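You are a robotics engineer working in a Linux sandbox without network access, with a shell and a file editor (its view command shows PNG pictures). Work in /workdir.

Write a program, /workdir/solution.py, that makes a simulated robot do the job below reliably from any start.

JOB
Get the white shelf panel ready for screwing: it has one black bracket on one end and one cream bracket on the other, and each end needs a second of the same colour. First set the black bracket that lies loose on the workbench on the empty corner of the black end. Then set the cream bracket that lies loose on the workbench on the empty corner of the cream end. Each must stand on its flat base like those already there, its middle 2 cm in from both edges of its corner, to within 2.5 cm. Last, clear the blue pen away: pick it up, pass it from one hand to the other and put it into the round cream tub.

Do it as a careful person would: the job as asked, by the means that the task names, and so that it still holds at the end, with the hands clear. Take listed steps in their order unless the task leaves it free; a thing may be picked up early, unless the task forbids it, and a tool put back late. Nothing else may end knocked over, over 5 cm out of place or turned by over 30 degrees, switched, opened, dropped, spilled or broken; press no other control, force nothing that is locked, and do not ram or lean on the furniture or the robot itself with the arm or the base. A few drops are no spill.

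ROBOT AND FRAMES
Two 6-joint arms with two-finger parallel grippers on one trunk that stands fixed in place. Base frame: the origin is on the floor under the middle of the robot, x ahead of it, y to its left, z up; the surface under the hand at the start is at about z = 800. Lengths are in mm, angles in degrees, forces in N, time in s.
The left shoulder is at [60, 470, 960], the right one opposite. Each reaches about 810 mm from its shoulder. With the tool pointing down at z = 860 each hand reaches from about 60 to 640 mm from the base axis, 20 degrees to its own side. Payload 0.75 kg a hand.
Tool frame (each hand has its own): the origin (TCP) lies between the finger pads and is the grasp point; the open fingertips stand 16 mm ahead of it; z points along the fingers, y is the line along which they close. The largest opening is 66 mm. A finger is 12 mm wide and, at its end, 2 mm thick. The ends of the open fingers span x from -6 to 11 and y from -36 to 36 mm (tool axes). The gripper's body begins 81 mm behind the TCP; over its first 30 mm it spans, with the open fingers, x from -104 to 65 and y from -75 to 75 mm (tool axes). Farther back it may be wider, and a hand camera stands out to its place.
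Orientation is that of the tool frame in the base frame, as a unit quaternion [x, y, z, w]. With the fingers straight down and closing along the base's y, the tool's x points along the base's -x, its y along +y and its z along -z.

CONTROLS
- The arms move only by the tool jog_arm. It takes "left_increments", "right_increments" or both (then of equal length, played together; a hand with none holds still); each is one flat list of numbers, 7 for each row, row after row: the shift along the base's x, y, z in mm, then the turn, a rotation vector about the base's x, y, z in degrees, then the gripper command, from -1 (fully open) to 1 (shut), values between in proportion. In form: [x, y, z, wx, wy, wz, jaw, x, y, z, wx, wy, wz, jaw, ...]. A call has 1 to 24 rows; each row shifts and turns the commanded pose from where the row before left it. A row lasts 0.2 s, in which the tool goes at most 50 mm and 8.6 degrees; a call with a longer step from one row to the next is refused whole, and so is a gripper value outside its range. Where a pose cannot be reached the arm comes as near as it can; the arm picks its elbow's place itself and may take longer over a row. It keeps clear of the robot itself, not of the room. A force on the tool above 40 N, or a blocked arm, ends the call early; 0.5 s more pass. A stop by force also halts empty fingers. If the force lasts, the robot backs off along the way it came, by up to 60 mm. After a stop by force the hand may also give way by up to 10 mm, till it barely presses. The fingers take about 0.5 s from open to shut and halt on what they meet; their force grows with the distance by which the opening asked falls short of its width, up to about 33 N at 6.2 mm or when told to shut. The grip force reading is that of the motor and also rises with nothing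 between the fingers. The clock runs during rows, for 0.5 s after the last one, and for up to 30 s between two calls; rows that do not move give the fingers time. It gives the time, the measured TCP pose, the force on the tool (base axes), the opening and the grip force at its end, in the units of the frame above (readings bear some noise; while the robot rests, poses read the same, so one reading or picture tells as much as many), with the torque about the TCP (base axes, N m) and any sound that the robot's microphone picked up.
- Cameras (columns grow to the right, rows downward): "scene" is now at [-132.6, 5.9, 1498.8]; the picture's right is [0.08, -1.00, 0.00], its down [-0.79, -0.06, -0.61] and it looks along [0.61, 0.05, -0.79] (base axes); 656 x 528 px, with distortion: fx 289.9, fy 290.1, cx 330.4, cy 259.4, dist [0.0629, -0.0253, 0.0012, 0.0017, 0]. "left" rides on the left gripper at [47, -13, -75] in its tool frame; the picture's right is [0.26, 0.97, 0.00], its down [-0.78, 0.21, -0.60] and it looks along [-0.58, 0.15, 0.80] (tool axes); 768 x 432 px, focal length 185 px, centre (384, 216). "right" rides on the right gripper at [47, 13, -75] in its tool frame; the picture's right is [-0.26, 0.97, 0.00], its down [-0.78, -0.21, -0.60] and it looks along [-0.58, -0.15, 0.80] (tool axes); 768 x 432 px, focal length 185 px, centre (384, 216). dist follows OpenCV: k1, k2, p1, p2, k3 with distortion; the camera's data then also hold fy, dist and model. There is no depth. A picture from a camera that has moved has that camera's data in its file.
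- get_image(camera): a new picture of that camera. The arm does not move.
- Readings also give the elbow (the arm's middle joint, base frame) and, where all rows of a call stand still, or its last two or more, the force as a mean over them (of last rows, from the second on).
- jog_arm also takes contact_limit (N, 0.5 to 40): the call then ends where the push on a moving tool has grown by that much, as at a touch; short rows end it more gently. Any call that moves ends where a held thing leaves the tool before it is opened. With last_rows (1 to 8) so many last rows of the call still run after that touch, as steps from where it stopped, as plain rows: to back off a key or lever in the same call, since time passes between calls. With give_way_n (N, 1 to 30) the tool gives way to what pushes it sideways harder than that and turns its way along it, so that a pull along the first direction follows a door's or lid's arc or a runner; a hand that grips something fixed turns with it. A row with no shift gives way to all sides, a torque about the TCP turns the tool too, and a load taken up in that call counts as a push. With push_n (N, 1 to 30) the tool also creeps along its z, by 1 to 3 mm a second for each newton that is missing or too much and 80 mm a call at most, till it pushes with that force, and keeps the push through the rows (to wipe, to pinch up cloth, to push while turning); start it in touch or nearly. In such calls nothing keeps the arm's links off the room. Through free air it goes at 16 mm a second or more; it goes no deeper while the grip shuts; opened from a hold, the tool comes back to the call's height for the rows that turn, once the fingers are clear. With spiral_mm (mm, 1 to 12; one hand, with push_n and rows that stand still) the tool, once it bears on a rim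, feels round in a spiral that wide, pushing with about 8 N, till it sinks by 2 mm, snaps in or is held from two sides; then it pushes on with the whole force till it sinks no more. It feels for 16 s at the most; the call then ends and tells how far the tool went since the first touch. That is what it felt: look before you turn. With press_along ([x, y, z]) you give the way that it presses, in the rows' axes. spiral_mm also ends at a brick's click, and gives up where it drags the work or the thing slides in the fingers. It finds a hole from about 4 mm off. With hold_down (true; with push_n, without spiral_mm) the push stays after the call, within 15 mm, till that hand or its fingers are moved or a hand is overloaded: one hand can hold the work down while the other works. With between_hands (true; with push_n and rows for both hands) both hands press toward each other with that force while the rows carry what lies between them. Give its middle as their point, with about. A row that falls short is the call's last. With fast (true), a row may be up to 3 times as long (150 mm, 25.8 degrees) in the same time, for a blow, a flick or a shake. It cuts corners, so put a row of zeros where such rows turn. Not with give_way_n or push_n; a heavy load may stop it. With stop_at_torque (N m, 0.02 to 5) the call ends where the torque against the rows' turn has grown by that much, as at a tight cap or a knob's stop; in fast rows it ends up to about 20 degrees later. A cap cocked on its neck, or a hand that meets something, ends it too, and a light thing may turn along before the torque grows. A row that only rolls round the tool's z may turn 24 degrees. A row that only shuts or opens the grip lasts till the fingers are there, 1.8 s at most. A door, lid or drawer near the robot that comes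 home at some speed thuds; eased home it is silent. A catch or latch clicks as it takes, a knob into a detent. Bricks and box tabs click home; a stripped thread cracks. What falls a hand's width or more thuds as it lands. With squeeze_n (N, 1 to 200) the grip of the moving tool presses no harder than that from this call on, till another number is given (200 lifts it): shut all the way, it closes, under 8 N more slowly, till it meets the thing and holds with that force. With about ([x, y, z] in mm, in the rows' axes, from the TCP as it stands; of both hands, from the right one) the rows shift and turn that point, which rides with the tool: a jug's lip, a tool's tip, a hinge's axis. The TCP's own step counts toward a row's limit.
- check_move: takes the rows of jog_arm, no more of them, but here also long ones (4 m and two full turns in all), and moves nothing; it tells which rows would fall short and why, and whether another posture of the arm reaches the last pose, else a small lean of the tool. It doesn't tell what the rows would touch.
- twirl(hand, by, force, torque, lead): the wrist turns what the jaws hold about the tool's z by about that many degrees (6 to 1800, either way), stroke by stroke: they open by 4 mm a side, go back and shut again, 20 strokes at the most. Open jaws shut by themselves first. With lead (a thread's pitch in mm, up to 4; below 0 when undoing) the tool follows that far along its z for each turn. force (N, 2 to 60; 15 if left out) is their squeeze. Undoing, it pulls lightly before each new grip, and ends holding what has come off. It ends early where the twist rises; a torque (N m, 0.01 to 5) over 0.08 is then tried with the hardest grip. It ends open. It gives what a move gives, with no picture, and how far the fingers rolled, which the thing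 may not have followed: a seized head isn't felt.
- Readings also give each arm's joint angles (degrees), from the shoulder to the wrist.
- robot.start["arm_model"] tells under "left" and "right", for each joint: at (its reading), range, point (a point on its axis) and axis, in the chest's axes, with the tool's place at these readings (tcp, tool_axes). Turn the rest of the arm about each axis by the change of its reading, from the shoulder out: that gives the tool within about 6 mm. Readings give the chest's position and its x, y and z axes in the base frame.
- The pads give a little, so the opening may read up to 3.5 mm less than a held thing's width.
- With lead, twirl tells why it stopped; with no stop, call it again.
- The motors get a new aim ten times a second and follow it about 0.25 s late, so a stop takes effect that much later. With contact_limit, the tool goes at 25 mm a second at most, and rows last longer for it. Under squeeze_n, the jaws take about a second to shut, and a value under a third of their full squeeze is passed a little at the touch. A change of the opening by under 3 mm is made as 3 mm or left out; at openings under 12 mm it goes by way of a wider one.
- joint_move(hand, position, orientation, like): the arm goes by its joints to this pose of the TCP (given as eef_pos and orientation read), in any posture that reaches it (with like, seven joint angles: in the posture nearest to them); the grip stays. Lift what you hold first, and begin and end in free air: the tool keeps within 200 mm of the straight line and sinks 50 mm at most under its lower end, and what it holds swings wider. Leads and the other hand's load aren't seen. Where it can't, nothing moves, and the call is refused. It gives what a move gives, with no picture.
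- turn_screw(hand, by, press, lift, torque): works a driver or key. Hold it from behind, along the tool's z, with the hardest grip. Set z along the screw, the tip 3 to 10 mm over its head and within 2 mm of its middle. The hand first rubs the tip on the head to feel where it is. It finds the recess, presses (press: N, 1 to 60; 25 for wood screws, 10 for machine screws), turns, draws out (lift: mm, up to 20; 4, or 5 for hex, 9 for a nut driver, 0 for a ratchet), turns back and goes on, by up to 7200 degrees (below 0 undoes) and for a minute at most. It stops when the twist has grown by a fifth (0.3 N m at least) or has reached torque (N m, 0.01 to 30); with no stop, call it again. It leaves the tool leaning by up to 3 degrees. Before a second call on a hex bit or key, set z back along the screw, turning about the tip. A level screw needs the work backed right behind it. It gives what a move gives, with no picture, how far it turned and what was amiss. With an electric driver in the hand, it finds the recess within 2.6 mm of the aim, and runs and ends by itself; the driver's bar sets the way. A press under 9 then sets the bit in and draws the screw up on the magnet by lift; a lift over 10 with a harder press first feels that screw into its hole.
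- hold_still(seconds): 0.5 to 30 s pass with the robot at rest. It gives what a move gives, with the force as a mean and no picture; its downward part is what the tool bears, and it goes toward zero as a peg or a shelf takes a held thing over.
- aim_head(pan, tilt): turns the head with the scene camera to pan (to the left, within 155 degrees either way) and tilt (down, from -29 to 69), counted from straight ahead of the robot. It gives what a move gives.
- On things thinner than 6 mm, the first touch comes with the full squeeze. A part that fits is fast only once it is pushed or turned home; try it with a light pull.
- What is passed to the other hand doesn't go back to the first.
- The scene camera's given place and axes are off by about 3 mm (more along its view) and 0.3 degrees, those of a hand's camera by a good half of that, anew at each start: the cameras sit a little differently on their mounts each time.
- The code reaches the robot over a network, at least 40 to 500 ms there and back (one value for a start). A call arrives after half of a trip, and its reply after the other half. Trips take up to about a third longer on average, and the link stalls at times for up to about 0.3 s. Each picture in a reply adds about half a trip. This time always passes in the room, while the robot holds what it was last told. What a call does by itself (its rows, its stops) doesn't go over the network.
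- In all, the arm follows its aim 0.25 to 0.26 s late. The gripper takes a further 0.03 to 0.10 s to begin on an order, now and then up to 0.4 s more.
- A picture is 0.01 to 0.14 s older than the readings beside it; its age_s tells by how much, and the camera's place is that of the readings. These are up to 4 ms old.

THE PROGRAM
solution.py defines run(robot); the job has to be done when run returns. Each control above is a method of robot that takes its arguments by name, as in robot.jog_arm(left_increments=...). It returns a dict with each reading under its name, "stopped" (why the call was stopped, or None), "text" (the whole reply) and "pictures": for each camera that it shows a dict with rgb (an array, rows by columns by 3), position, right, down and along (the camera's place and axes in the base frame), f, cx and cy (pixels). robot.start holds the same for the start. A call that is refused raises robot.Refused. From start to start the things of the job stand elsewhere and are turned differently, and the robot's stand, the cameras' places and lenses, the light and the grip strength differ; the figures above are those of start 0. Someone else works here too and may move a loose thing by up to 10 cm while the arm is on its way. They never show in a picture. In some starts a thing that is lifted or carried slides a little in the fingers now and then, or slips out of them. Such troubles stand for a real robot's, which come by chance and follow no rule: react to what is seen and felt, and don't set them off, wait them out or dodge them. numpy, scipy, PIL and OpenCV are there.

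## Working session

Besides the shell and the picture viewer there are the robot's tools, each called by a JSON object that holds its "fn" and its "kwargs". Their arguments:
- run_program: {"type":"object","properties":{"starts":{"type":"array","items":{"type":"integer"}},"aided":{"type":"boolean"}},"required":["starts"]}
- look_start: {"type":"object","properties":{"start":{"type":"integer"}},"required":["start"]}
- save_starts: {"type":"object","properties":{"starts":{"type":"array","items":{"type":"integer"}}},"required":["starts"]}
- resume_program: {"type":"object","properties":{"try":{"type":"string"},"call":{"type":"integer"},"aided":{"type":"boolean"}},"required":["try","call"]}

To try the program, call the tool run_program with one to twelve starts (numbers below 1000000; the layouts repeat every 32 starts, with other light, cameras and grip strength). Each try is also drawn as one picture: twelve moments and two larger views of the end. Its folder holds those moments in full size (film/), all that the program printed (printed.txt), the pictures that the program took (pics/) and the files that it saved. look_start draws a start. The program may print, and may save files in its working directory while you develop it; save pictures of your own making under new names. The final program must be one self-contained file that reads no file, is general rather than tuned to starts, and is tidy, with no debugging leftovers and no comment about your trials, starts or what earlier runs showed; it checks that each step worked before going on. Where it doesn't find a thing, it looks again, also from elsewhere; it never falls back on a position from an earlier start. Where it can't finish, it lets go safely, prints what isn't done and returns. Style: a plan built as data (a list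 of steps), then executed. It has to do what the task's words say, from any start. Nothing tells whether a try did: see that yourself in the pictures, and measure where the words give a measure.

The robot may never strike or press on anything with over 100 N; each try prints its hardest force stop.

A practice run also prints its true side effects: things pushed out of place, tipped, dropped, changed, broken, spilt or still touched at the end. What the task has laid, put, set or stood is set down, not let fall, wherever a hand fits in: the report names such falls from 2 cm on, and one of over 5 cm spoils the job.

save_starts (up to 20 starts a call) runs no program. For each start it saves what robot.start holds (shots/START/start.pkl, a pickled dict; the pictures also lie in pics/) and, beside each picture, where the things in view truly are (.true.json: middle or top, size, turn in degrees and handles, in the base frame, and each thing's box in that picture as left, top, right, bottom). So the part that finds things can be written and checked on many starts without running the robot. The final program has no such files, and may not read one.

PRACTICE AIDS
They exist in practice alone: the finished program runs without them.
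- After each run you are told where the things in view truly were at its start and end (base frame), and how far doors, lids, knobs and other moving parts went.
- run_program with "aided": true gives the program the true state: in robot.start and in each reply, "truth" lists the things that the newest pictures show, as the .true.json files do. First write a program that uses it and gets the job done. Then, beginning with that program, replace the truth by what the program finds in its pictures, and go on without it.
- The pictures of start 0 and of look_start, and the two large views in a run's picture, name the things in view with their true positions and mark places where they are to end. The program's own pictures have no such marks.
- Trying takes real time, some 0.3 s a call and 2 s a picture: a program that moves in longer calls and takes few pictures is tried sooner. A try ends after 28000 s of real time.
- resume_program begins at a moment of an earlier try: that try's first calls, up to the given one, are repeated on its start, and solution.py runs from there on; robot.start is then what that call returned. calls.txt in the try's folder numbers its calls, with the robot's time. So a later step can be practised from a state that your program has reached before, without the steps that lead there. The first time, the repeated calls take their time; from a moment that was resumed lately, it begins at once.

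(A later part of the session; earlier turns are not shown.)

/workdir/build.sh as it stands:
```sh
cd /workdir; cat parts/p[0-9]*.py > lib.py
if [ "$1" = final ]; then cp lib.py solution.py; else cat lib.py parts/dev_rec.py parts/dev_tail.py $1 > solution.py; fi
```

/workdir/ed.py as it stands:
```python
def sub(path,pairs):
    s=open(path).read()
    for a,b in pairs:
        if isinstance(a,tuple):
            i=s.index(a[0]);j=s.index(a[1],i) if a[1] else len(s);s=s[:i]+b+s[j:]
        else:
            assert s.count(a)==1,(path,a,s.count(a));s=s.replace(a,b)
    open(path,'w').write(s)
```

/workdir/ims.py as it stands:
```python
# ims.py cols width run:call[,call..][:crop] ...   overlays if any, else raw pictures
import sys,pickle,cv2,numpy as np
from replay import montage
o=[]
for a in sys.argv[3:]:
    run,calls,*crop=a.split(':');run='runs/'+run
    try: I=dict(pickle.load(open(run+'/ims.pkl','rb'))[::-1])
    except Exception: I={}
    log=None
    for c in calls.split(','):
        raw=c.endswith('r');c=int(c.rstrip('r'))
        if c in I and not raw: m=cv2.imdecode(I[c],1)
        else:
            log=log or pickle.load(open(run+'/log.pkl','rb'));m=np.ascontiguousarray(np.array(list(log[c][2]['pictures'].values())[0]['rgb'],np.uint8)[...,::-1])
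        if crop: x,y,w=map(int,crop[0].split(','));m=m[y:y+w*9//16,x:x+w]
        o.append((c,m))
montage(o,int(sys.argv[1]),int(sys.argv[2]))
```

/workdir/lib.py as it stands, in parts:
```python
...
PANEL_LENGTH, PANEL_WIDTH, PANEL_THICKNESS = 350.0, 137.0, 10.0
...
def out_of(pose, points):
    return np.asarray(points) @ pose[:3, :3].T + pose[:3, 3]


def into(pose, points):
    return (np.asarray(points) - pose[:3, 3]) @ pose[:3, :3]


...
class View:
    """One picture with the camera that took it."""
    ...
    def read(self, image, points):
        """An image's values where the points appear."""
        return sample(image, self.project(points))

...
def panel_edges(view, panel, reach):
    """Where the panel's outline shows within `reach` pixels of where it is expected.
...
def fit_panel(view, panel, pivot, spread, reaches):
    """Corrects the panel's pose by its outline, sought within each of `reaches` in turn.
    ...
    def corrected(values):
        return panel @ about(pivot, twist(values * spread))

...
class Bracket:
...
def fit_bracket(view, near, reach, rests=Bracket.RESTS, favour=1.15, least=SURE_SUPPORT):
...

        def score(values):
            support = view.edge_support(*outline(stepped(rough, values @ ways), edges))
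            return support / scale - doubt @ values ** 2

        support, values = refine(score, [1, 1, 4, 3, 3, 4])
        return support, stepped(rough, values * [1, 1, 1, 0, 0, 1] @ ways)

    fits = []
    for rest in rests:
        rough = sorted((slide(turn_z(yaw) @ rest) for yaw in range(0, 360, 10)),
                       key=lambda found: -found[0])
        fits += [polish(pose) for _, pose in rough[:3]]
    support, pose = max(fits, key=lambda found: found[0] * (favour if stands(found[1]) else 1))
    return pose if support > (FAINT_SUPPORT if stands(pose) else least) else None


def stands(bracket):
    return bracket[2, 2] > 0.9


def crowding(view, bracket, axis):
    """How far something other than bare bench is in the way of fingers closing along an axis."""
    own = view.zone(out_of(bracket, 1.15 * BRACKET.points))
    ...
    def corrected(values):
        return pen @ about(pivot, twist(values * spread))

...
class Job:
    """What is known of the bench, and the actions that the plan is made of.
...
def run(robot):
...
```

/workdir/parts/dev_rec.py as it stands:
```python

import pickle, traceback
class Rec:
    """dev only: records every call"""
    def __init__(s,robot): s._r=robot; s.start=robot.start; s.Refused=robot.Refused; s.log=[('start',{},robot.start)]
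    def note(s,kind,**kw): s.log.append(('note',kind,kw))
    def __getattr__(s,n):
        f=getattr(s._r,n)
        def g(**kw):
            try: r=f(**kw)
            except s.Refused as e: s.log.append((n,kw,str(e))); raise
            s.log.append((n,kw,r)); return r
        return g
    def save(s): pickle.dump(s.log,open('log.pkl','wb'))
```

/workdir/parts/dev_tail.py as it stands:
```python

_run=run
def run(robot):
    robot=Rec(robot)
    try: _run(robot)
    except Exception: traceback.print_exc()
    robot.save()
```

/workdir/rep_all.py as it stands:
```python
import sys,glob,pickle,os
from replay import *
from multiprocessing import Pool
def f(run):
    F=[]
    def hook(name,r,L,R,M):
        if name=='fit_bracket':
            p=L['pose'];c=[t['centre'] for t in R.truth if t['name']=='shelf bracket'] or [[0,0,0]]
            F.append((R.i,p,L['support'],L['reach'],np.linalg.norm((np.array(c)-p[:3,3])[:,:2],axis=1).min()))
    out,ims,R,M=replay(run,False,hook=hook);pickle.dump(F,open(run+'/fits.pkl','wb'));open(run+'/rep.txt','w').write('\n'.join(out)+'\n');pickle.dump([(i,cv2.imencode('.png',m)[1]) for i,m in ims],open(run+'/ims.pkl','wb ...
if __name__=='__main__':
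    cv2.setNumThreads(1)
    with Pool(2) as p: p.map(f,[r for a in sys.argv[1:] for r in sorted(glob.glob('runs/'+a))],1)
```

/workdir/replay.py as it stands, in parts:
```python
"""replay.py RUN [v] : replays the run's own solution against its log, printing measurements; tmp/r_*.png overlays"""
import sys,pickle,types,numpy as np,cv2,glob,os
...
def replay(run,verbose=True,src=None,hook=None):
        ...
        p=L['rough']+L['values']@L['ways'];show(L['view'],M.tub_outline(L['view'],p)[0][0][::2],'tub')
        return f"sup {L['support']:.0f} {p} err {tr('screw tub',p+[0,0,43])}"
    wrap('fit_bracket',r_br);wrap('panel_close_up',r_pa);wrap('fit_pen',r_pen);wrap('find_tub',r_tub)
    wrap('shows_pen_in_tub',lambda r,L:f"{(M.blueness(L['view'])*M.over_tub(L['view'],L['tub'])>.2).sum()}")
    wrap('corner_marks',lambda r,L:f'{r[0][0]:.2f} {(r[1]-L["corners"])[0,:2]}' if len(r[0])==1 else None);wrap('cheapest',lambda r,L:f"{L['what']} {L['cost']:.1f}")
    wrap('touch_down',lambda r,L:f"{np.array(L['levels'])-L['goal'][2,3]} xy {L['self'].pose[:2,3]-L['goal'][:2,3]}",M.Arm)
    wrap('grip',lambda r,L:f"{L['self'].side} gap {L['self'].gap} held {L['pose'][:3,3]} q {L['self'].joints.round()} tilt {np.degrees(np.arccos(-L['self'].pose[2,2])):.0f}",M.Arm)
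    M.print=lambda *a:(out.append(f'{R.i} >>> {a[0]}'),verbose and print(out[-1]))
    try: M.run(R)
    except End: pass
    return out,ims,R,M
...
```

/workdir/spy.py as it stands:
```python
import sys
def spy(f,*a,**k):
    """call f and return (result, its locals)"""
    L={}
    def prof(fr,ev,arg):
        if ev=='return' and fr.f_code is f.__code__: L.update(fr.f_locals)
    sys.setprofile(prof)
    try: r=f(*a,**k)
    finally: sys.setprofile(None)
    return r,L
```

{"fn": "run_program", "kwargs": {"starts": [45,47,49,50,51,64,65,66], "aided": true}}

```text
start 45: the program ran to its end; ended at 308 s after 187 calls; force stops 0; side effects: none; picture: runs/015_start45/film.png
truly, at the start (base frame, mm): shelf bracket middle [365.0, -383.0, 809.0], turned 143.0 degrees; shelf panel face top [382.0, -93.0, 810.0], turned -45.0 degrees; shelf bracket middle [453.0, 40.0, 809.0], turned -90.0 degrees; ballpoint pen middle [324.0, -227.0, 804.0], turned 95.0 degrees; screw tub middle [622.0, 34.0, 843.0], turned 169.0 degrees; shelf bracket middle [242.0, -9.0, 819.0], turned -90.0 degrees; shelf panel middle [382.0, -93.0, 805.0], turned -45.0 degrees; crumpled paper wipe middle [435.0, 307.0, 812.0], its own corners [[419.0, 355.0, 808.0], [402.0, 250.0, 805.0], [475.0, 261.0, 813.0], [450.0, 368.0, 815.0]], 67% lying open; shelf bracket middle [529.0, -179.0, 819.0], turned -135.0 degrees; steel pincers middle [443.0, 342.0, 805.0], turned -155.0 degrees; pincers handle middle [448.0, 356.0, 804.0], turned to 0.0 degrees (shut 0.0, open 30.0)
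truly, at the end (base frame, mm): shelf bracket middle [457.0, -236.0, 819.0], turned 97.0 degrees; shelf panel face top [382.0, -93.0, 810.0], turned -45.0 degrees; shelf bracket middle [307.0, 53.0, 819.0], turned -90.0 degrees; ballpoint pen middle [354.0, -58.0, 815.0], turned 152.0 degrees; screw tub middle [622.0, 34.0, 843.0], turned 169.0 degrees; screw box middle [365.0, 479.0, 828.0], turned -66.0 degrees; notched plastic strip middle [414.0, 586.0, 801.0], turned -64.0 degrees; plastic sliver middle [479.0, 451.0, 803.0], turned -61.0 degrees; pincers handle middle [448.0, 356.0, 804.0], turned to 0.0 degrees (shut 0.0, open 30.0); crumpled paper wipe middle [435.0, 307.0, 812.0], its own corners [[419.0, 355.0, 808.0], [402.0, 250.0, 805.0], [475.0, 261.0, 813.0], [450.0, 368.0, 815.0]], 67% lying open; steel pincers middle [443.0, 342.0, 805.0], turned -155.0 degrees; long drawer board middle [626.0, -554.0, 885.0], turned -6.0 degrees; long drawer board middle [626.0, -552.0, 875.0], turned -6.0 degrees; marking gauge strip middle [556.0, 346.0, 804.0], turned -102.0 degrees; long drawer board middle [628.0, -553.0, 865.0], turned -6.0 degrees; long drawer board middle [627.0, -549.0, 855.0], turned -6.0 degrees
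truly, parts that move: pincers handle turns from 0 (shut) to 30 (open) degrees: 0 at the start, 0 to 0 on the way, 0 at the end; spray button slides from 0 (shut) to 4 (open) mm: -0 at the start, -0 to -0 on the way, -0 at the end; tape hook slides from 0 (shut) to 400 (open) mm: -0 at the start, -0 to -0 on the way, -0 at the end; tape lock slides from 0 (shut) to 7 (open) mm: 0 at the start, 0 to 0 on the way, 0 at the end
MODE giveup_put
Setback: INJECTED
Setback: INJECTED
Not done: pass the pen from one hand to the other and put it into the tub
Not done: see that both brackets still stand on their corners

start 47: the program ran to its end; ended at 291 s after 193 calls; force stops 0; side effects: none; picture: runs/015_start47/film.png
truly, at the start (base frame, mm): shelf bracket middle [423.0, -331.0, 809.0], turned -80.0 degrees; shelf panel face top [382.0, -93.0, 810.0], turned -45.0 degrees; shelf bracket middle [453.0, 40.0, 809.0], turned -90.0 degrees; ballpoint pen middle [324.0, -227.0, 804.0], turned 95.0 degrees; screw tub middle [612.0, -4.0, 843.0], turned -100.0 degrees; shelf bracket middle [242.0, -9.0, 819.0], turned -90.0 degrees; shelf bracket middle [529.0, -179.0, 819.0], turned -135.0 degrees; shelf panel middle [382.0, -93.0, 805.0], turned -45.0 degrees; crumpled paper wipe middle [435.0, 307.0, 812.0], its own corners [[419.0, 355.0, 808.0], [402.0, 250.0, 805.0], [475.0, 261.0, 813.0], [450.0, 368.0, 815.0]], 67% lying open; wrist loop middle [669.0, -216.0, 803.0]; tape measure middle [671.0, -144.0, 818.0], turned 50.0 degrees; long drawer board middle [626.0, -554.0, 885.0], turned -6.0 degrees; steel pincers middle [443.0, 342.0, 805.0], turned -155.0 degrees; pincers handle middle [448.0, 356.0, 804.0], turned to -0.0 degrees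 (shut 0.0, open 30.0); long drawer board middle [626.0, -552.0, 875.0], turned -6.0 degrees; long drawer board middle [628.0, -553.0, 865.0], turned -6.0 degrees
truly, at the end (base frame, mm): shelf bracket middle [457.0, -235.0, 819.0], turned -78.0 degrees; shelf panel face top [382.0, -93.0, 810.0], turned -45.0 degrees; shelf bracket middle [310.0, 54.0, 819.0], turned -101.0 degrees; ballpoint pen middle [594.0, -1.0, 863.0], turned -10.0 degrees; screw tub middle [612.0, -4.0, 843.0], turned -100.0 degrees; screw box middle [365.0, 479.0, 828.0], turned -66.0 degrees; notched plastic strip middle [414.0, 586.0, 801.0], turned -64.0 degrees; plastic sliver middle [479.0, 451.0, 803.0], turned -61.0 degrees; pincers handle middle [448.0, 356.0, 804.0], turned to -0.0 degrees (shut 0.0, open 30.0); crumpled paper wipe middle [435.0, 307.0, 812.0], its own corners [[419.0, 355.0, 808.0], [402.0, 250.0, 805.0], [475.0, 261.0, 813.0], [450.0, 368.0, 815.0]], 67% lying open; steel pincers middle [443.0, 342.0, 805.0], turned -155.0 degrees; long drawer board middle [626.0, -554.0, 885.0], turned -6.0 degrees; long drawer board middle [626.0, -552.0, 875.0], turned -6.0 degrees; marking gauge strip middle [556.0, 346.0, 804.0], turned -102.0 degrees; long drawer board middle [628.0, -553.0, 865.0], turned -6.0 degrees; long drawer board middle [627.0, -549.0, 855.0], turned -6.0 degrees
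truly, parts that move: pincers handle turns from 0 (shut) to 30 (open) degrees: -0 at the start, -0 to -0 on the way, -0 at the end; spray button slides from 0 (shut) to 4 (open) mm: -0 at the start, -0 to -0 on the way, -0 at the end; tape lock slides from 0 (shut) to 7 (open) mm: 0 at the start, 0 to 0 on the way, 0 at the end; tape hook slides from 0 (shut) to 400 (open) mm: -0 at the start, -0 to -0 on the way, -0 at the end; battery release button slides from 0 (shut) to 4 (open) mm: -0 at the start, -0 to -0 on the way, -0 at the end
Setback: the cream bracket is not where it was

start 49: the program ran to its end; ended at 301 s after 202 calls; force stops 0; side effects: none; picture: runs/015_start49/film.png
truly, at the start (base frame, mm): shelf bracket middle [376.0, -315.0, 809.0], turned 61.0 degrees; shelf panel face top [382.0, -93.0, 810.0], turned -45.0 degrees; shelf bracket middle [453.0, 40.0, 809.0], turned -90.0 degrees; ballpoint pen middle [324.0, -227.0, 804.0], turned 95.0 degrees; screw tub middle [624.0, -8.0, 843.0], turned -91.0 degrees; shelf bracket middle [242.0, -9.0, 819.0], turned -90.0 degrees; shelf panel middle [382.0, -93.0, 805.0], turned -45.0 degrees; shelf bracket middle [529.0, -179.0, 819.0], turned -135.0 degrees; crumpled paper wipe middle [435.0, 307.0, 812.0], its own corners [[419.0, 355.0, 808.0], [402.0, 250.0, 805.0], [475.0, 261.0, 813.0], [450.0, 368.0, 815.0]], 67% lying open; tape measure middle [671.0, -144.0, 818.0], turned 50.0 degrees; wrist loop middle [669.0, -216.0, 803.0]; spray button middle [705.0, 40.0, 915.0], slid to -0.0 (shut 0.0, open 4.0); steel pincers middle [443.0, 342.0, 805.0], turned -155.0 degrees; pincers handle middle [448.0, 356.0, 804.0], turned to -0.0 degrees (shut 0.0, open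 30.0); sprayer collar middle [705.0, 40.0, 898.0], turned 110.0 degrees
truly, at the end (base frame, mm): shelf bracket middle [455.0, -238.0, 819.0], turned 78.0 degrees; shelf panel face top [382.0, -93.0, 810.0], turned -45.0 degrees; shelf bracket middle [306.0, 52.0, 819.0], turned -91.0 degrees; ballpoint pen middle [617.0, 8.0, 862.0], turned -52.0 degrees; screw tub middle [624.0, -8.0, 843.0], turned -91.0 degrees; screw box middle [365.0, 479.0, 828.0], turned -66.0 degrees; notched plastic strip middle [414.0, 586.0, 801.0], turned -64.0 degrees; plastic sliver middle [479.0, 451.0, 803.0], turned -61.0 degrees; pincers handle middle [448.0, 356.0, 804.0], turned to -0.0 degrees (shut 0.0, open 30.0); crumpled paper wipe middle [435.0, 307.0, 812.0], its own corners [[419.0, 355.0, 808.0], [402.0, 250.0, 805.0], [475.0, 261.0, 813.0], [450.0, 368.0, 815.0]], 67% lying open; steel pincers middle [443.0, 342.0, 805.0], turned -155.0 degrees; long drawer board middle [626.0, -554.0, 885.0], turned -6.0 degrees; long drawer board middle [626.0, -552.0, 875.0], turned -6.0 degrees; marking gauge strip middle [556.0, 346.0, 804.0], turned -102.0 degrees; long drawer board middle [628.0, -553.0, 865.0], turned -6.0 degrees; long drawer board middle [627.0, -549.0, 855.0], turned -6.0 degrees
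truly, parts that move: spray button slides from 0 (shut) to 4 (open) mm: -0 at the start, -0 to -0 on the way, -0 at the end; pincers handle turns from 0 (shut) to 30 (open) degrees: -0 at the start, -0 to -0 on the way, -0 at the end; tape hook slides from 0 (shut) to 400 (open) mm: -0 at the start, -0 to -0 on the way, -0 at the end; tape lock slides from 0 (shut) to 7 (open) mm: 0 at the start, 0 to 0 on the way, 0 at the end; battery release button slides from 0 (shut) to 4 (open) mm: -0 at the start, -0 to -0 on the way, -0 at the end
Setback: the panel is not where it was
Setback: the panel is not where it was
Setback: the panel is not where it was
Setback: the panel is not where it was
Setback: the panel is not where it was

start 50: the program ran to its end; ended at 285 s after 164 calls; force stops 0; side effects: none; picture: runs/015_start50/film.png
truly, at the start (base frame, mm): shelf bracket middle [428.0, -360.0, 809.0], turned -161.0 degrees; shelf panel face top [432.0, -93.0, 810.0], turned -45.0 degrees; shelf bracket middle [503.0, 40.0, 809.0], turned -90.0 degrees; ballpoint pen middle [374.0, -227.0, 804.0], turned 95.0 degrees; screw tub middle [706.0, 129.0, 843.0], turned 169.0 degrees; shelf bracket middle [292.0, -9.0, 819.0], turned -90.0 degrees; shelf panel middle [432.0, -93.0, 805.0], turned -45.0 degrees; shelf bracket middle [579.0, -179.0, 819.0], turned -135.0 degrees; crumpled paper wipe middle [485.0, 307.0, 812.0], its own corners [[469.0, 355.0, 808.0], [452.0, 250.0, 805.0], [525.0, 261.0, 813.0], [500.0, 368.0, 815.0]], 67% lying open; pincers handle middle [498.0, 355.0, 804.0], turned to -0.0 degrees (shut 0.0, open 30.0); steel pincers middle [493.0, 342.0, 805.0], turned -155.0 degrees
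truly, at the end (base frame, mm): shelf bracket middle [505.0, -238.0, 819.0], turned 109.0 degrees; shelf panel face top [432.0, -93.0, 810.0], turned -45.0 degrees; shelf bracket middle [359.0, 50.0, 819.0], turned -93.0 degrees; ballpoint pen middle [691.0, 139.0, 864.0], turned 23.0 degrees; screw tub middle [706.0, 129.0, 843.0], turned 169.0 degrees; screw box middle [415.0, 479.0, 828.0], turned -66.0 degrees; notched plastic strip middle [464.0, 586.0, 801.0], turned -64.0 degrees; pincers handle middle [498.0, 355.0, 804.0], turned to -0.0 degrees (shut 0.0, open 30.0); plastic sliver middle [529.0, 451.0, 803.0], turned -61.0 degrees; crumpled paper wipe middle [485.0, 307.0, 812.0], its own corners [[469.0, 355.0, 808.0], [452.0, 250.0, 805.0], [525.0, 261.0, 813.0], [500.0, 368.0, 815.0]], 67% lying open; steel pincers middle [493.0, 342.0, 805.0], turned -155.0 degrees
truly, parts that move: pincers handle turns from 0 (shut) to 30 (open) degrees: -0 at the start, -0 to -0 on the way, -0 at the end; spray button slides from 0 (shut) to 4 (open) mm: -0 at the start, -0 to -0 on the way, -0 at the end; tape hook slides from 0 (shut) to 400 (open) mm: -0 at the start, -0 to -0 on the way, -0 at the end; tape lock slides from 0 (shut) to 7 (open) mm: 0 at the start, 0 to 0 on the way, 0 at the end

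start 51: the program ran to its end; ended at 250 s after 170 calls; force stops 0; side effects: none; picture: runs/015_start51/film.png
truly, at the start (base frame, mm): shelf bracket middle [373.0, -374.0, 809.0], turned -4.0 degrees; shelf panel face top [382.0, -143.0, 810.0], turned -45.0 degrees; shelf bracket middle [452.0, -10.0, 809.0], turned -90.0 degrees; ballpoint pen middle [324.0, -277.0, 804.0], turned 95.0 degrees; screw tub middle [606.0, -19.0, 843.0], turned -2.0 degrees; shelf bracket middle [242.0, -59.0, 819.0], turned -90.0 degrees; shelf bracket middle [529.0, -229.0, 819.0], turned -135.0 degrees; shelf panel middle [382.0, -143.0, 805.0], turned -45.0 degrees; crumpled paper wipe middle [435.0, 257.0, 812.0], its own corners [[419.0, 305.0, 808.0], [402.0, 200.0, 805.0], [475.0, 211.0, 813.0], [450.0, 318.0, 815.0]], 67% lying open; wrist loop middle [669.0, -266.0, 803.0]; tape measure middle [671.0, -194.0, 818.0], turned 50.0 degrees; long drawer board middle [626.0, -604.0, 885.0], turned -6.0 degrees; steel pincers middle [443.0, 292.0, 805.0], turned -155.0 degrees; pincers handle middle [448.0, 306.0, 804.0], turned to 0.0 degrees (shut 0.0, open 30.0); long drawer board middle [626.0, -602.0, 875.0], turned -6.0 degrees; long drawer board middle [628.0, -603.0, 865.0], turned -6.0 degrees
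truly, at the end (base frame, mm): shelf bracket middle [454.0, -286.0, 819.0], turned -80.0 degrees; shelf panel face top [382.0, -143.0, 810.0], turned -45.0 degrees; shelf bracket middle [311.0, 0.0, 819.0], turned -90.0 degrees; ballpoint pen middle [587.0, -10.0, 868.0], turned -61.0 degrees; screw tub middle [606.0, -19.0, 843.0], turned -2.0 degrees; screw box middle [364.0, 429.0, 828.0], turned -66.0 degrees; notched plastic strip middle [414.0, 536.0, 801.0], turned -64.0 degrees; plastic sliver middle [479.0, 401.0, 803.0], turned -61.0 degrees; pincers handle middle [448.0, 306.0, 804.0], turned to 0.0 degrees (shut 0.0, open 30.0); steel pincers middle [443.0, 292.0, 805.0], turned -155.0 degrees; crumpled paper wipe middle [435.0, 257.0, 812.0], its own corners [[419.0, 305.0, 808.0], [402.0, 200.0, 805.0], [475.0, 211.0, 813.0], [450.0, 318.0, 815.0]], 67% lying open; long drawer board middle [626.0, -604.0, 885.0], turned -6.0 degrees; long drawer board middle [626.0, -602.0, 875.0], turned -6.0 degrees; long drawer board middle [628.0, -603.0, 865.0], turned -6.0 degrees; marking gauge strip middle [556.0, 296.0, 804.0], turned -102.0 degrees; long drawer board middle [627.0, -599.0, 855.0], turned -6.0 degrees
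truly, parts that move: pincers handle turns from 0 (shut) to 30 (open) degrees: 0 at the start, 0 to 0 on the way, 0 at the end; spray button slides from 0 (shut) to 4 (open) mm: -0 at the start, -0 to -0 on the way, -0 at the end; tape hook slides from 0 (shut) to 400 (open) mm: -0 at the start, -0 to -0 on the way, -0 at the end; tape lock slides from 0 (shut) to 7 (open) mm: 0 at the start, 0 to 0 on the way, 0 at the end

start 64: the program ran to its end; ended at 295 s after 171 calls; force stops 0; side effects: none; picture: runs/015_start64/film.png
truly, at the start (base frame, mm): shelf bracket middle [331.0, -171.0, 809.0], turned 134.0 degrees; shelf panel face top [382.0, 107.0, 810.0], turned -45.0 degrees; shelf bracket middle [453.0, 240.0, 809.0], turned -90.0 degrees; ballpoint pen middle [324.0, -27.0, 804.0], turned 95.0 degrees; screw tub middle [625.0, 298.0, 843.0], turned -90.0 degrees; shelf bracket middle [242.0, 191.0, 819.0], turned -90.0 degrees; drill shaving middle [256.0, 300.0, 803.0], turned 126.0 degrees; shelf panel middle [382.0, 107.0, 805.0], turned -45.0 degrees; shelf bracket middle [529.0, 21.0, 819.0], turned -135.0 degrees; crumpled paper wipe middle [435.0, 507.0, 812.0], its own corners [[419.0, 555.0, 808.0], [402.0, 450.0, 805.0], [475.0, 461.0, 813.0], [450.0, 568.0, 815.0]], 67% lying open; spray button middle [705.0, 240.0, 915.0], slid to -0.0 (shut 0.0, open 4.0); sprayer collar middle [705.0, 240.0, 898.0], turned 110.0 degrees; steel pincers middle [443.0, 542.0, 805.0], turned -155.0 degrees; pincers handle middle [448.0, 556.0, 804.0], turned to -0.0 degrees (shut 0.0, open 30.0)
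truly, at the end (base frame, mm): shelf bracket middle [455.0, -39.0, 819.0], turned -76.0 degrees; shelf panel face top [382.0, 106.0, 810.0], turned -45.0 degrees; shelf bracket middle [306.0, 253.0, 819.0], turned -101.0 degrees; ballpoint pen middle [640.0, 288.0, 864.0], turned -10.0 degrees; screw tub middle [625.0, 298.0, 843.0], turned -90.0 degrees; crumpled paper wipe middle [435.0, 507.0, 812.0], its own corners [[419.0, 555.0, 808.0], [402.0, 450.0, 805.0], [475.0, 461.0, 813.0], [450.0, 568.0, 815.0]], 67% lying open; pincers handle middle [448.0, 556.0, 804.0], turned to -0.0 degrees (shut 0.0, open 30.0); steel pincers middle [443.0, 542.0, 805.0], turned -155.0 degrees; screw box middle [365.0, 679.0, 828.0], turned -66.0 degrees; plastic sliver middle [479.0, 651.0, 803.0], turned -61.0 degrees; shelf bracket middle [242.0, 191.0, 819.0], turned -90.0 degrees; marking gauge strip middle [556.0, 546.0, 804.0], turned -102.0 degrees; long drawer board middle [626.0, -354.0, 885.0], turned -6.0 degrees; drawer frame middle [617.0, -605.0, 870.0], turned -93.0 degrees; long drawer board middle [626.0, -352.0, 875.0], turned -6.0 degrees; long drawer board middle [628.0, -353.0, 865.0], turned -6.0 degrees
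truly, parts that move: spray button slides from 0 (shut) to 4 (open) mm: -0 at the start, -0 to -0 on the way, -0 at the end; pincers handle turns from 0 (shut) to 30 (open) degrees: -0 at the start, -0 to -0 on the way, -0 at the end; tape hook slides from 0 (shut) to 400 (open) mm: -0 at the start, -0 to -0 on the way, -0 at the end; tape lock slides from 0 (shut) to 7 (open) mm: 0 at the start, 0 to 0 on the way, 0 at the end

start 65: the program ran to its end; ended at 304 s after 192 calls; force stops 0; side effects: none; picture: runs/015_start65/film.png
truly, at the start (base frame, mm): shelf bracket middle [322.0, -207.0, 809.0], turned -84.0 degrees; shelf panel face top [382.0, 7.0, 810.0], turned -45.0 degrees; shelf bracket middle [453.0, 140.0, 809.0], turned -90.0 degrees; ballpoint pen middle [324.0, -127.0, 804.0], turned 95.0 degrees; screw tub middle [639.0, 234.0, 843.0], turned 132.0 degrees; shelf panel middle [382.0, 7.0, 805.0], turned -45.0 degrees; shelf bracket middle [242.0, 91.0, 819.0], turned -90.0 degrees; shelf bracket middle [529.0, -79.0, 819.0], turned -135.0 degrees
truly, at the end (base frame, mm): shelf bracket middle [455.0, -135.0, 819.0], turned -83.0 degrees; shelf panel face top [383.0, 7.0, 810.0], turned -45.0 degrees; shelf bracket middle [306.0, 155.0, 819.0], turned -102.0 degrees; ballpoint pen middle [624.0, 248.0, 865.0], turned -38.0 degrees; screw tub middle [639.0, 234.0, 843.0], turned 132.0 degrees; screw box middle [365.0, 579.0, 828.0], turned -66.0 degrees; crumpled paper wipe middle [435.0, 407.0, 812.0], its own corners [[419.0, 455.0, 808.0], [402.0, 350.0, 805.0], [475.0, 361.0, 813.0], [450.0, 468.0, 815.0]], 67% lying open; pincers handle middle [448.0, 456.0, 804.0], turned to 0.0 degrees (shut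 0.0, open 30.0); steel pincers middle [443.0, 442.0, 805.0], turned -155.0 degrees; notched plastic strip middle [414.0, 686.0, 801.0], turned -64.0 degrees; long drawer board middle [626.0, -454.0, 885.0], turned -6.0 degrees; marking gauge strip middle [556.0, 446.0, 804.0], turned -102.0 degrees; long drawer board middle [626.0, -452.0, 875.0], turned -6.0 degrees; long drawer board middle [628.0, -453.0, 865.0], turned -6.0 degrees; long drawer board middle [627.0, -449.0, 855.0], turned -6.0 degrees; long drawer board middle [630.0, -451.0, 845.0], turned -6.0 degrees
truly, parts that move: pincers handle turns from 0 (shut) to 30 (open) degrees: 0 at the start, 0 to 0 on the way, 0 at the end; spray button slides from 0 (shut) to 4 (open) mm: -0 at the start, -0 to -0 on the way, -0 at the end; tape hook slides from 0 (shut) to 400 (open) mm: -0 at the start, -0 to -0 on the way, -0 at the end; tape lock slides from 0 (shut) to 7 (open) mm: 0 at the start, 0 to 0 on the way, 0 at the end
Setback: the cream bracket is not where it was

start 66: the program ran to its end; ended at 250 s after 167 calls; force stops 0; side effects: none; picture: runs/015_start66/film.png
truly, at the start (base frame, mm): shelf bracket middle [296.0, -324.0, 809.0], turned 94.0 degrees; shelf panel face top [382.0, -43.0, 810.0], turned -45.0 degrees; shelf bracket middle [453.0, 90.0, 809.0], turned -90.0 degrees; ballpoint pen middle [324.0, -177.0, 804.0], turned 95.0 degrees; screw tub middle [610.0, 45.0, 843.0], turned -88.0 degrees; shelf bracket middle [242.0, 41.0, 819.0], turned -90.0 degrees; shelf panel middle [382.0, -43.0, 805.0], turned -45.0 degrees; shelf bracket middle [529.0, -129.0, 819.0], turned -135.0 degrees; crumpled paper wipe middle [435.0, 357.0, 812.0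], its own corners [[419.0, 405.0, 808.0], [402.0, 300.0, 805.0], [475.0, 311.0, 813.0], [450.0, 418.0, 815.0]], 67% lying open; spray button middle [705.0, 90.0, 915.0], slid to -0.0 (shut 0.0, open 4.0)
truly, at the end (base frame, mm): shelf bracket middle [459.0, -189.0, 819.0], turned 95.0 degrees; shelf panel face top [382.0, -43.0, 810.0], turned -45.0 degrees; shelf bracket middle [308.0, 103.0, 819.0], turned -90.0 degrees; ballpoint pen middle [612.0, 58.0, 860.0], turned -70.0 degrees; screw tub middle [610.0, 44.0, 843.0], turned -88.0 degrees; screw box middle [365.0, 529.0, 828.0], turned -66.0 degrees; crumpled paper wipe middle [435.0, 357.0, 812.0], its own corners [[419.0, 405.0, 808.0], [402.0, 300.0, 805.0], [475.0, 311.0, 813.0], [450.0, 418.0, 815.0]], 67% lying open; pincers handle middle [448.0, 406.0, 804.0], turned to 0.0 degrees (shut 0.0, open 30.0); steel pincers middle [443.0, 392.0, 805.0], turned -155.0 degrees; plastic sliver middle [479.0, 501.0, 803.0], turned -61.0 degrees; notched plastic strip middle [414.0, 636.0, 801.0], turned -64.0 degrees; long drawer board middle [626.0, -504.0, 885.0], turned -6.0 degrees; long drawer board middle [626.0, -502.0, 875.0], turned -6.0 degrees; marking gauge strip middle [556.0, 396.0, 804.0], turned -102.0 degrees; long drawer board middle [628.0, -503.0, 865.0], turned -6.0 degrees; long drawer board middle [627.0, -499.0, 855.0], turned -6.0 degrees
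truly, parts that move: spray button slides from 0 (shut) to 4 (open) mm: -0 at the start, -0 to -0 on the way, -0 at the end; pincers handle turns from 0 (shut) to 30 (open) degrees: 0 at the start, 0 to 0 on the way, 0 at the end; tape hook slides from 0 (shut) to 400 (open) mm: -0 at the start, -0 to -0 on the way, -0 at the end; tape lock slides from 0 (shut) to 7 (open) mm: 0 at the start, 0 to 0 on the way, 0 at the end; battery release button slides from 0 (shut) to 4 (open) mm: -0 at the start, -0 to -0 on the way, -0 at the end
```

```bash
cd /workdir; (OMP_NUM_THREADS=1 timeout 570 python rep_all.py '015_start49' 2>&1 | tail -5); grep -B2 -A1 'panel is not' runs/015_start49/rep.txt | grep -v corner_marks | cut -c1-100 | head -14; sed -n '/^def fit_panel/,/^def hide_panel/p' parts/p2b_panel.py; n=$(grep -m1 'panel is not' runs/015_start49/rep.txt | cut -d' ' -f1); python ims.py 2 600 015_start49:$n,${n}r
```

```text
62 grip left gap 18.4 held [ 2.4  0.  13.4] q [ 43.  46.  68.  19.  54. 123.] tilt 21
65 panel_close_up n 2 rot [  4.7   0.1 -45.6]
65 >>> Setback: the panel is not where it was
73 panel_close_up n 3 rot [  4.7  -0.3 -45.5]
73 >>> Setback: the panel is not where it was
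81 panel_close_up n 3 rot [  5.8   0.3 -45.7]
81 >>> Setback: the panel is not where it was
89 panel_close_up n 3 rot [  5.9  -0.2 -45.7]
89 >>> Setback: the panel is not where it was
97 panel_close_up n 2 rot [  4.7   0.3 -45.6]
97 >>> Setback: the panel is not where it was
105 panel_close_up n 16 rot [  5.8  -2.7 -45.5]
def fit_panel(view, panel, pivot, spread, reaches):
    """Corrects the panel's pose by its outline, sought within each of `reaches` in turn.

    `spread` is the doubt in the shift, and in the turn about `pivot`, in the panel's own axes.
    Gives the pose and the number of outline points that fit on the sides or, if fewer, the ends.
    """
    def corrected(values):
        return panel @ about(pivot, twist(values * spread))

    def misfit(values, soft, points, pixels, normals):
        off = ((view.project(out_of(corrected(values), points)) - pixels) * normals).sum(1)
        return np.r_[values, np.sign(off) * soft * np.sqrt(np.log1p((off / soft) ** 2)) / 2]

    values = np.zeros(6)
    for reach in reaches:
        edges = panel_edges(view, corrected(values), reach)
        fit = least_squares(misfit, values, args=(reach / 4, *edges))
        values = fit.x
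    on_ends = np.abs(edges[0][np.abs(fit.fun[6:]) < 0.55, 0]) == PANEL_LENGTH / 2
    return corrected(values), min(on_ends.sum(), (~on_ends).sum())


def find_panel(view):
    """The pose of the middle of the panel's top face, x along its length; None if not seen."""
    grid = bench_grid(PANEL_Z)
    wood = view.read(woodiness(view), grid)
    blue = view.read(view.tone[..., 2], grid)
    if (wood > 0.5).sum() < 1000:
        return None
    white = (1 - wood) * ramp(blue - np.median(blue[wood > 0.5]), 0, 0.4)
    rows, columns = GRID_STEP * np.mgrid[-72:73, -72:73]
    candidates = []
    for yaw in range(-90, 90, 4):
        local = np.abs(np.stack([columns, rows], -1) @ turn_z(yaw)[:2, :2])
        beyond = (local - [PANEL_LENGTH / 2, PANEL_WIDTH / 2]).max(-1)
        face, border = beyond < 0, (beyond > 4) & (beyond < 22)
        score = averaged(white, face / face.sum()) * averaged(wood, border / border.sum())
        candidates.append((score.max(), yaw, score.argmax()))
    score, yaw, index = max(candidates)
    rough = frame(grid.reshape(-1, 3)[index], turn_z(yaw))
    panel, fitting = fit_panel(view, rough, np.zeros(3), [20, 20, 0, 0, 0, 5], (7, 4))
    return panel if score > 0.4 and fitting >= 10 else None


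def panel_close_up(view, panel, point):
    """The panel's pose as a hand's camera has it, most exact at `point`; None if not there."""
    panel, fitting = fit_panel(view, panel, into(panel, point), [12, 12, 6, 3, 3, 4], (48, 20, 6))
    return panel if fitting >= 6 else None


def hide_panel_edges(view, panel):
```

View /workdir/tmp/a.png

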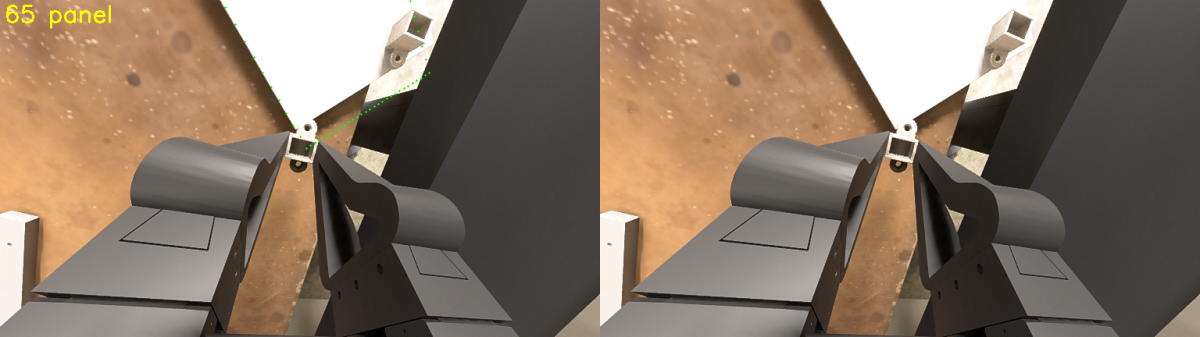

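```bash
cd /workdir && sed -n '/^def panel_edges/,/^def fit_panel/p' parts/p2b_panel.py; python - <<'E'
s=open('rep_all.py').read()
s=s.replace("    F=[]\n","    F=[];P=[]\n").replace("        if name=='fit_bracket':","        if name=='panel_close_up': P.append((R.i,M._job.panel.copy(),L['point'],np.packbits(L['view'].clear>0)))\n        if name=='fit_bracket':").replace("pickle.dump(F,","pickle.dump(P,open(run+'/panels.pkl','wb'));pickle.dump(F,")
open('rep_all.py','w').write(s)
s=open('replay.py').read()
s=s.replace("    try: M.run(R)","    i0=M.Job.__init__\n    def init(s,r): M._job=s;i0(s,r)\n    M.Job.__init__=init\n    try: M.run(R)")
open('replay.py','w').write(s)
E
OMP_NUM_THREADS=1 timeout 1700 python rep_all.py '015_*' '012_*' '011_start1[235679]' 2>&1 | tail -5
```

```text
def panel_edges(view, panel, reach):
    """Where the panel's outline shows within `reach` pixels of where it is expected.

    Gives points of the outline (panel frame), the pixels found and the outward normals.
    """
    points, tangents = panel_outline(view, panel)
    pixels, normals, _ = view.outline(out_of(panel, points), tangents @ panel[:3, :3].T)
    offsets = np.arange(-reach - 4, reach + 4.1, 0.5)
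    lines = pixels[:, None] + offsets[:, None] * normals[:, None]
    warmth, blue = sample(view.warmth, lines), sample(view.tone[..., 2], lines)
    clear = sample(view.clear, lines)
    rise = ((warmth[:, 10:-6] - warmth[:, 6:-10]) * clear[:, :-16] * clear[:, 16:]
            * (blue[:, :-16] > blue[:, 16:] + 0.15) * (warmth[:, :-16] < 0.35)
            * (blue[:, :-16] > np.log(70)))
    found = rise.max(1) > 0.08
    pixels = pixels + offsets[rise.argmax(1) + 8, None] * normals
    return points[found], pixels[found], normals[found]


def fit_panel(view, panel, pivot, spread, reaches):
```

```bash
cd /workdir && sh build.sh && cat > t_pcu.py <<'E'
import pickle,glob,numpy as np,sys
from lib import *
from multiprocessing import Pool
S=[12,12,6,3,3,4]
def variants(v,panel,point):
    pv=into(panel,point)
    yield fit_panel(v,panel,pv,S,(48,20,6))
    yield fit_panel(v,panel,pv,S,(80,40,20,6))
    yield fit_panel(v,panel,pv,S,(100,60,30,14,6))
def f(run):
    log=pickle.load(open(run+'/log.pkl','rb'));o=[]
    for i,panel,point,cl in pickle.load(open(run+'/panels.pkl','rb')):
        v=View(list(log[i][2]['pictures'].values())[0]);v.clear=np.unpackbits(cl).reshape(v.clear.shape).astype(np.float32)
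        R=list(variants(v,panel,point));pv=into(panel,point)
        o.append((run[5:],i,[int(n) for p,n in R],[(out_of(p,pv)-point).round().astype(int).tolist() for p,n in R]))
    return o
if __name__=='__main__':
    cv2.setNumThreads(1)
    with Pool(2) as p: O=sum(p.map(f,[x[:-11] for x in sorted(glob.glob('runs/*/panels.pkl'))]),[])
    N=np.array([o[2] for o in O]);print(len(O),N.mean(0),(N<6).sum(0),(N<12).sum(0))
    for o in O:
        if min(o[2])<11 or np.ptp(np.array(o[3]),axis=0).max()>4: print(*o)
E
OMP_NUM_THREADS=1 python t_pcu.py | tr -d ,
```

```text
152 [19.11184211 18.81578947 18.96052632] [14 16 15] [20 23 21]
011_start15 51 [1 2 2] [[-3 -5 1] [-3 -6 1] [-2 -6 1]]
011_start16 77 [21 21 19] [[0 -10 -9] [0 -10 -7] [2 -9 0]]
011_start17 51 [2 2 2] [[-1 -2 -1] [0 -3 -1] [-1 -2 -1]]
012_start32 24 [8 8 8] [[-7 3 0] [-7 3 0] [-7 3 0]]
012_start32 64 [33 33 18] [[-8 -3 -3] [-8 -3 -3] [-7 -1 10]]
012_start34 53 [0 9 8] [[1 0 -2] [61 -7 28] [59 -8 26]]
012_start36 68 [18 18 15] [[-1 -3 0] [-1 -3 0] [-3 -3 -6]]
012_start37 52 [4 3 2] [[0 8 -2] [-1 9 -3] [0 8 -2]]
012_start39 10 [0 0 0] [[-5 -5 2] [-5 -4 2] [-5 -5 2]]
012_start42 53 [0 0 5] [[-4 -4 -2] [-4 -4 -2] [56 -11 24]]
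012_start42 67 [16 2 4] [[-9 -11 -9] [-15 3 -7] [2 -4 -5]]
012_start42 79 [19 4 18] [[-9 -10 -15] [-8 -11 -16] [-7 -9 -2]]
012_start46 52 [2 2 2] [[-9 12 0] [-7 10 0] [-9 11 0]]
012_start46 66 [11 10 11] [[4 9 1] [4 9 1] [4 9 1]]
015_start45 82 [15 13 17] [[-8 -4 3] [-8 -3 0] [-9 -2 -2]]
015_start47 85 [10 9 10] [[12 -2 7] [12 -2 6] [13 -2 7]]
015_start47 102 [12 12 3] [[11 -4 -1] [10 -3 -3] [2 4 1]]
015_start49 51 [4 3 4] [[1 2 -2] [1 3 -2] [0 4 -2]]
015_start49 65 [2 1 2] [[-10 5 -9] [-9 5 -9] [-10 6 -9]]
015_start49 73 [3 1 14] [[-9 6 -9] [-8 5 -9] [4 -8 -10]]
015_start49 81 [3 2 2] [[-9 4 -10] [-10 5 -8] [-4 10 -7]]
015_start49 89 [3 1 3] [[-10 5 -11] [-9 5 -9] [-10 6 -9]]
015_start49 97 [2 2 2] [[-9 6 -8] [-8 6 -9] [-9 8 -9]]
015_start49 105 [16 1 2] [[1 -8 -11] [-10 5 -9] [-3 9 -5]]
015_start49 113 [9 10 15] [[3 -10 2] [3 -10 2] [3 -10 2]]
015_start50 65 [10 10 9] [[13 -3 -5] [13 -3 -4] [13 -2 0]]
015_start64 86 [15 13 15] [[7 3 0] [8 0 3] [6 11 -10]]
015_start64 90 [23 27 29] [[5 3 0] [2 9 -18] [3 9 -18]]
015_start65 56 [0 0 0] [[5 4 0] [5 4 0] [5 4 0]]
015_start66 67 [19 21 20] [[5 -3 2] [4 -1 -12] [4 -1 -12]]
```

```bash
cd /workdir && cp lib.py tmp/lib_old.py && python - <<'E'
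from ed import sub
sub('parts/p2b_panel.py',[("def fit_panel(view, panel, pivot, spread, reaches):","def fit_panel(view, panel, pivot, spread, reaches, guesses=((0, 0),)):"),
("""in the panel's own axes.
    Gives the pose""","""in the panel's own axes.
    The search begins at each of `guesses`, which are level shifts in units of that doubt.
    Gives the pose"""),
(("    values = np.zeros(6)\n    for reach in reaches:","def find_panel"),'''    fits = []
    for guess in guesses:
        values = np.r_[guess, np.zeros(4)]
        for reach in reaches:
            edges = panel_edges(view, corrected(values), reach)
            fit = least_squares(misfit, values, args=(reach / 4, *edges))
            values = fit.x
        on_ends = np.abs(edges[0][np.abs(fit.fun[6:]) < 0.55, 0]) == PANEL_LENGTH / 2
        counts = on_ends.sum(), (~on_ends).sum()
        fits.append((np.sqrt(counts).sum() - 0.15 * values @ values, values, min(counts)))
    _, values, fitting = max(fits, key=lambda found: found[0])
    return corrected(values), fitting


'''),
("""    panel, fitting = fit_panel(view, panel, into(panel, point), [12, 12, 6, 3, 3, 4], (48, 20, 6))
""","""    panel, fitting = fit_panel(view, panel, into(panel, point), [12, 12, 6, 3, 3, 4], (40, 16, 6),
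                               ((0, 0), (1, 0), (-1, 0), (0, 1), (0, -1)))
""")])
sub('t_pcu.py',[(("    yield fit_panel(v,panel,pv,S,(80","def f("),"""    G=((0,0),(1,0),(-1,0),(0,1),(0,-1))
    yield fit_panel(v,panel,pv,S,(40,16,6),G)
    yield fit_panel(v,panel,pv,S,(30,14,6),G)
"""),("if min(o[2])<11 or","if min(o[2])<8 and max(o[2])>4 or"),("axis=0).max()>4","axis=0)[:2].max()>3")])
E
sh build.sh; time OMP_NUM_THREADS=1 python t_pcu.py | tr -d ,
```

```text
152 [19.11184211 19.71710526 19.59210526] [14  9  9] [20 15 14]
012_start18 58 [31 27 27] [[-1 -3 -22] [-2 6 -1] [-2 6 -1]]
012_start39 10 [0 3 2] [[-5 -5 2] [-14 10 0] [-15 9 2]]
012_start40 81 [28 29 29] [[-8 4 -16] [-5 -3 2] [-5 -3 2]]
015_start49 51 [4 5 4] [[1 2 -2] [1 2 -2] [1 3 -2]]
015_start49 65 [2 13 12] [[-10 5 -9] [5 -7 2] [5 -8 3]]
015_start49 73 [3 14 13] [[-9 6 -9] [4 -7 -10] [6 -7 1]]
015_start49 81 [3 15 13] [[-9 4 -10] [2 -8 -9] [4 -7 2]]
015_start49 89 [3 15 12] [[-10 5 -11] [4 -7 -2] [5 -7 3]]
015_start49 97 [2 12 12] [[-9 6 -8] [6 -7 -1] [6 -7 3]]
015_start49 113 [9 16 16] [[3 -10 2] [1 -5 -11] [3 -10 0]]
015_start66 85 [26 28 27] [[8 -5 9] [5 0 -13] [8 -4 8]]
real	0m25.358s
user	0m44.826s
sys	0m0.983s
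```

```bash
cd /workdir && cat build.sh && wc -l parts/*.py && grep -n "40, 16, 6" parts/*.py
```

```text
cd /workdir; cat parts/p[0-9]*.py > lib.py
if [ "$1" = final ]; then cp lib.py solution.py; else cat lib.py parts/dev_rec.py parts/dev_tail.py $1 > solution.py; fi
   14 parts/dev_rec.py
    7 parts/dev_tail.py
   28 parts/inj1.py
   19 parts/inj2.py
   19 parts/inj3.py
  109 parts/p1_base.py
  142 parts/p2a_view.py
  139 parts/p2b_panel.py
  195 parts/p2c_bracket.py
  135 parts/p2d_pen.py
  219 parts/p3_arm.py
  113 parts/p4_grips.py
  465 parts/p5_job.py
 1604 total
parts/p2b_panel.py:90:    panel, fitting = fit_panel(view, panel, into(panel, point), [12, 12, 6, 3, 3, 4], (40, 16, 6),
```

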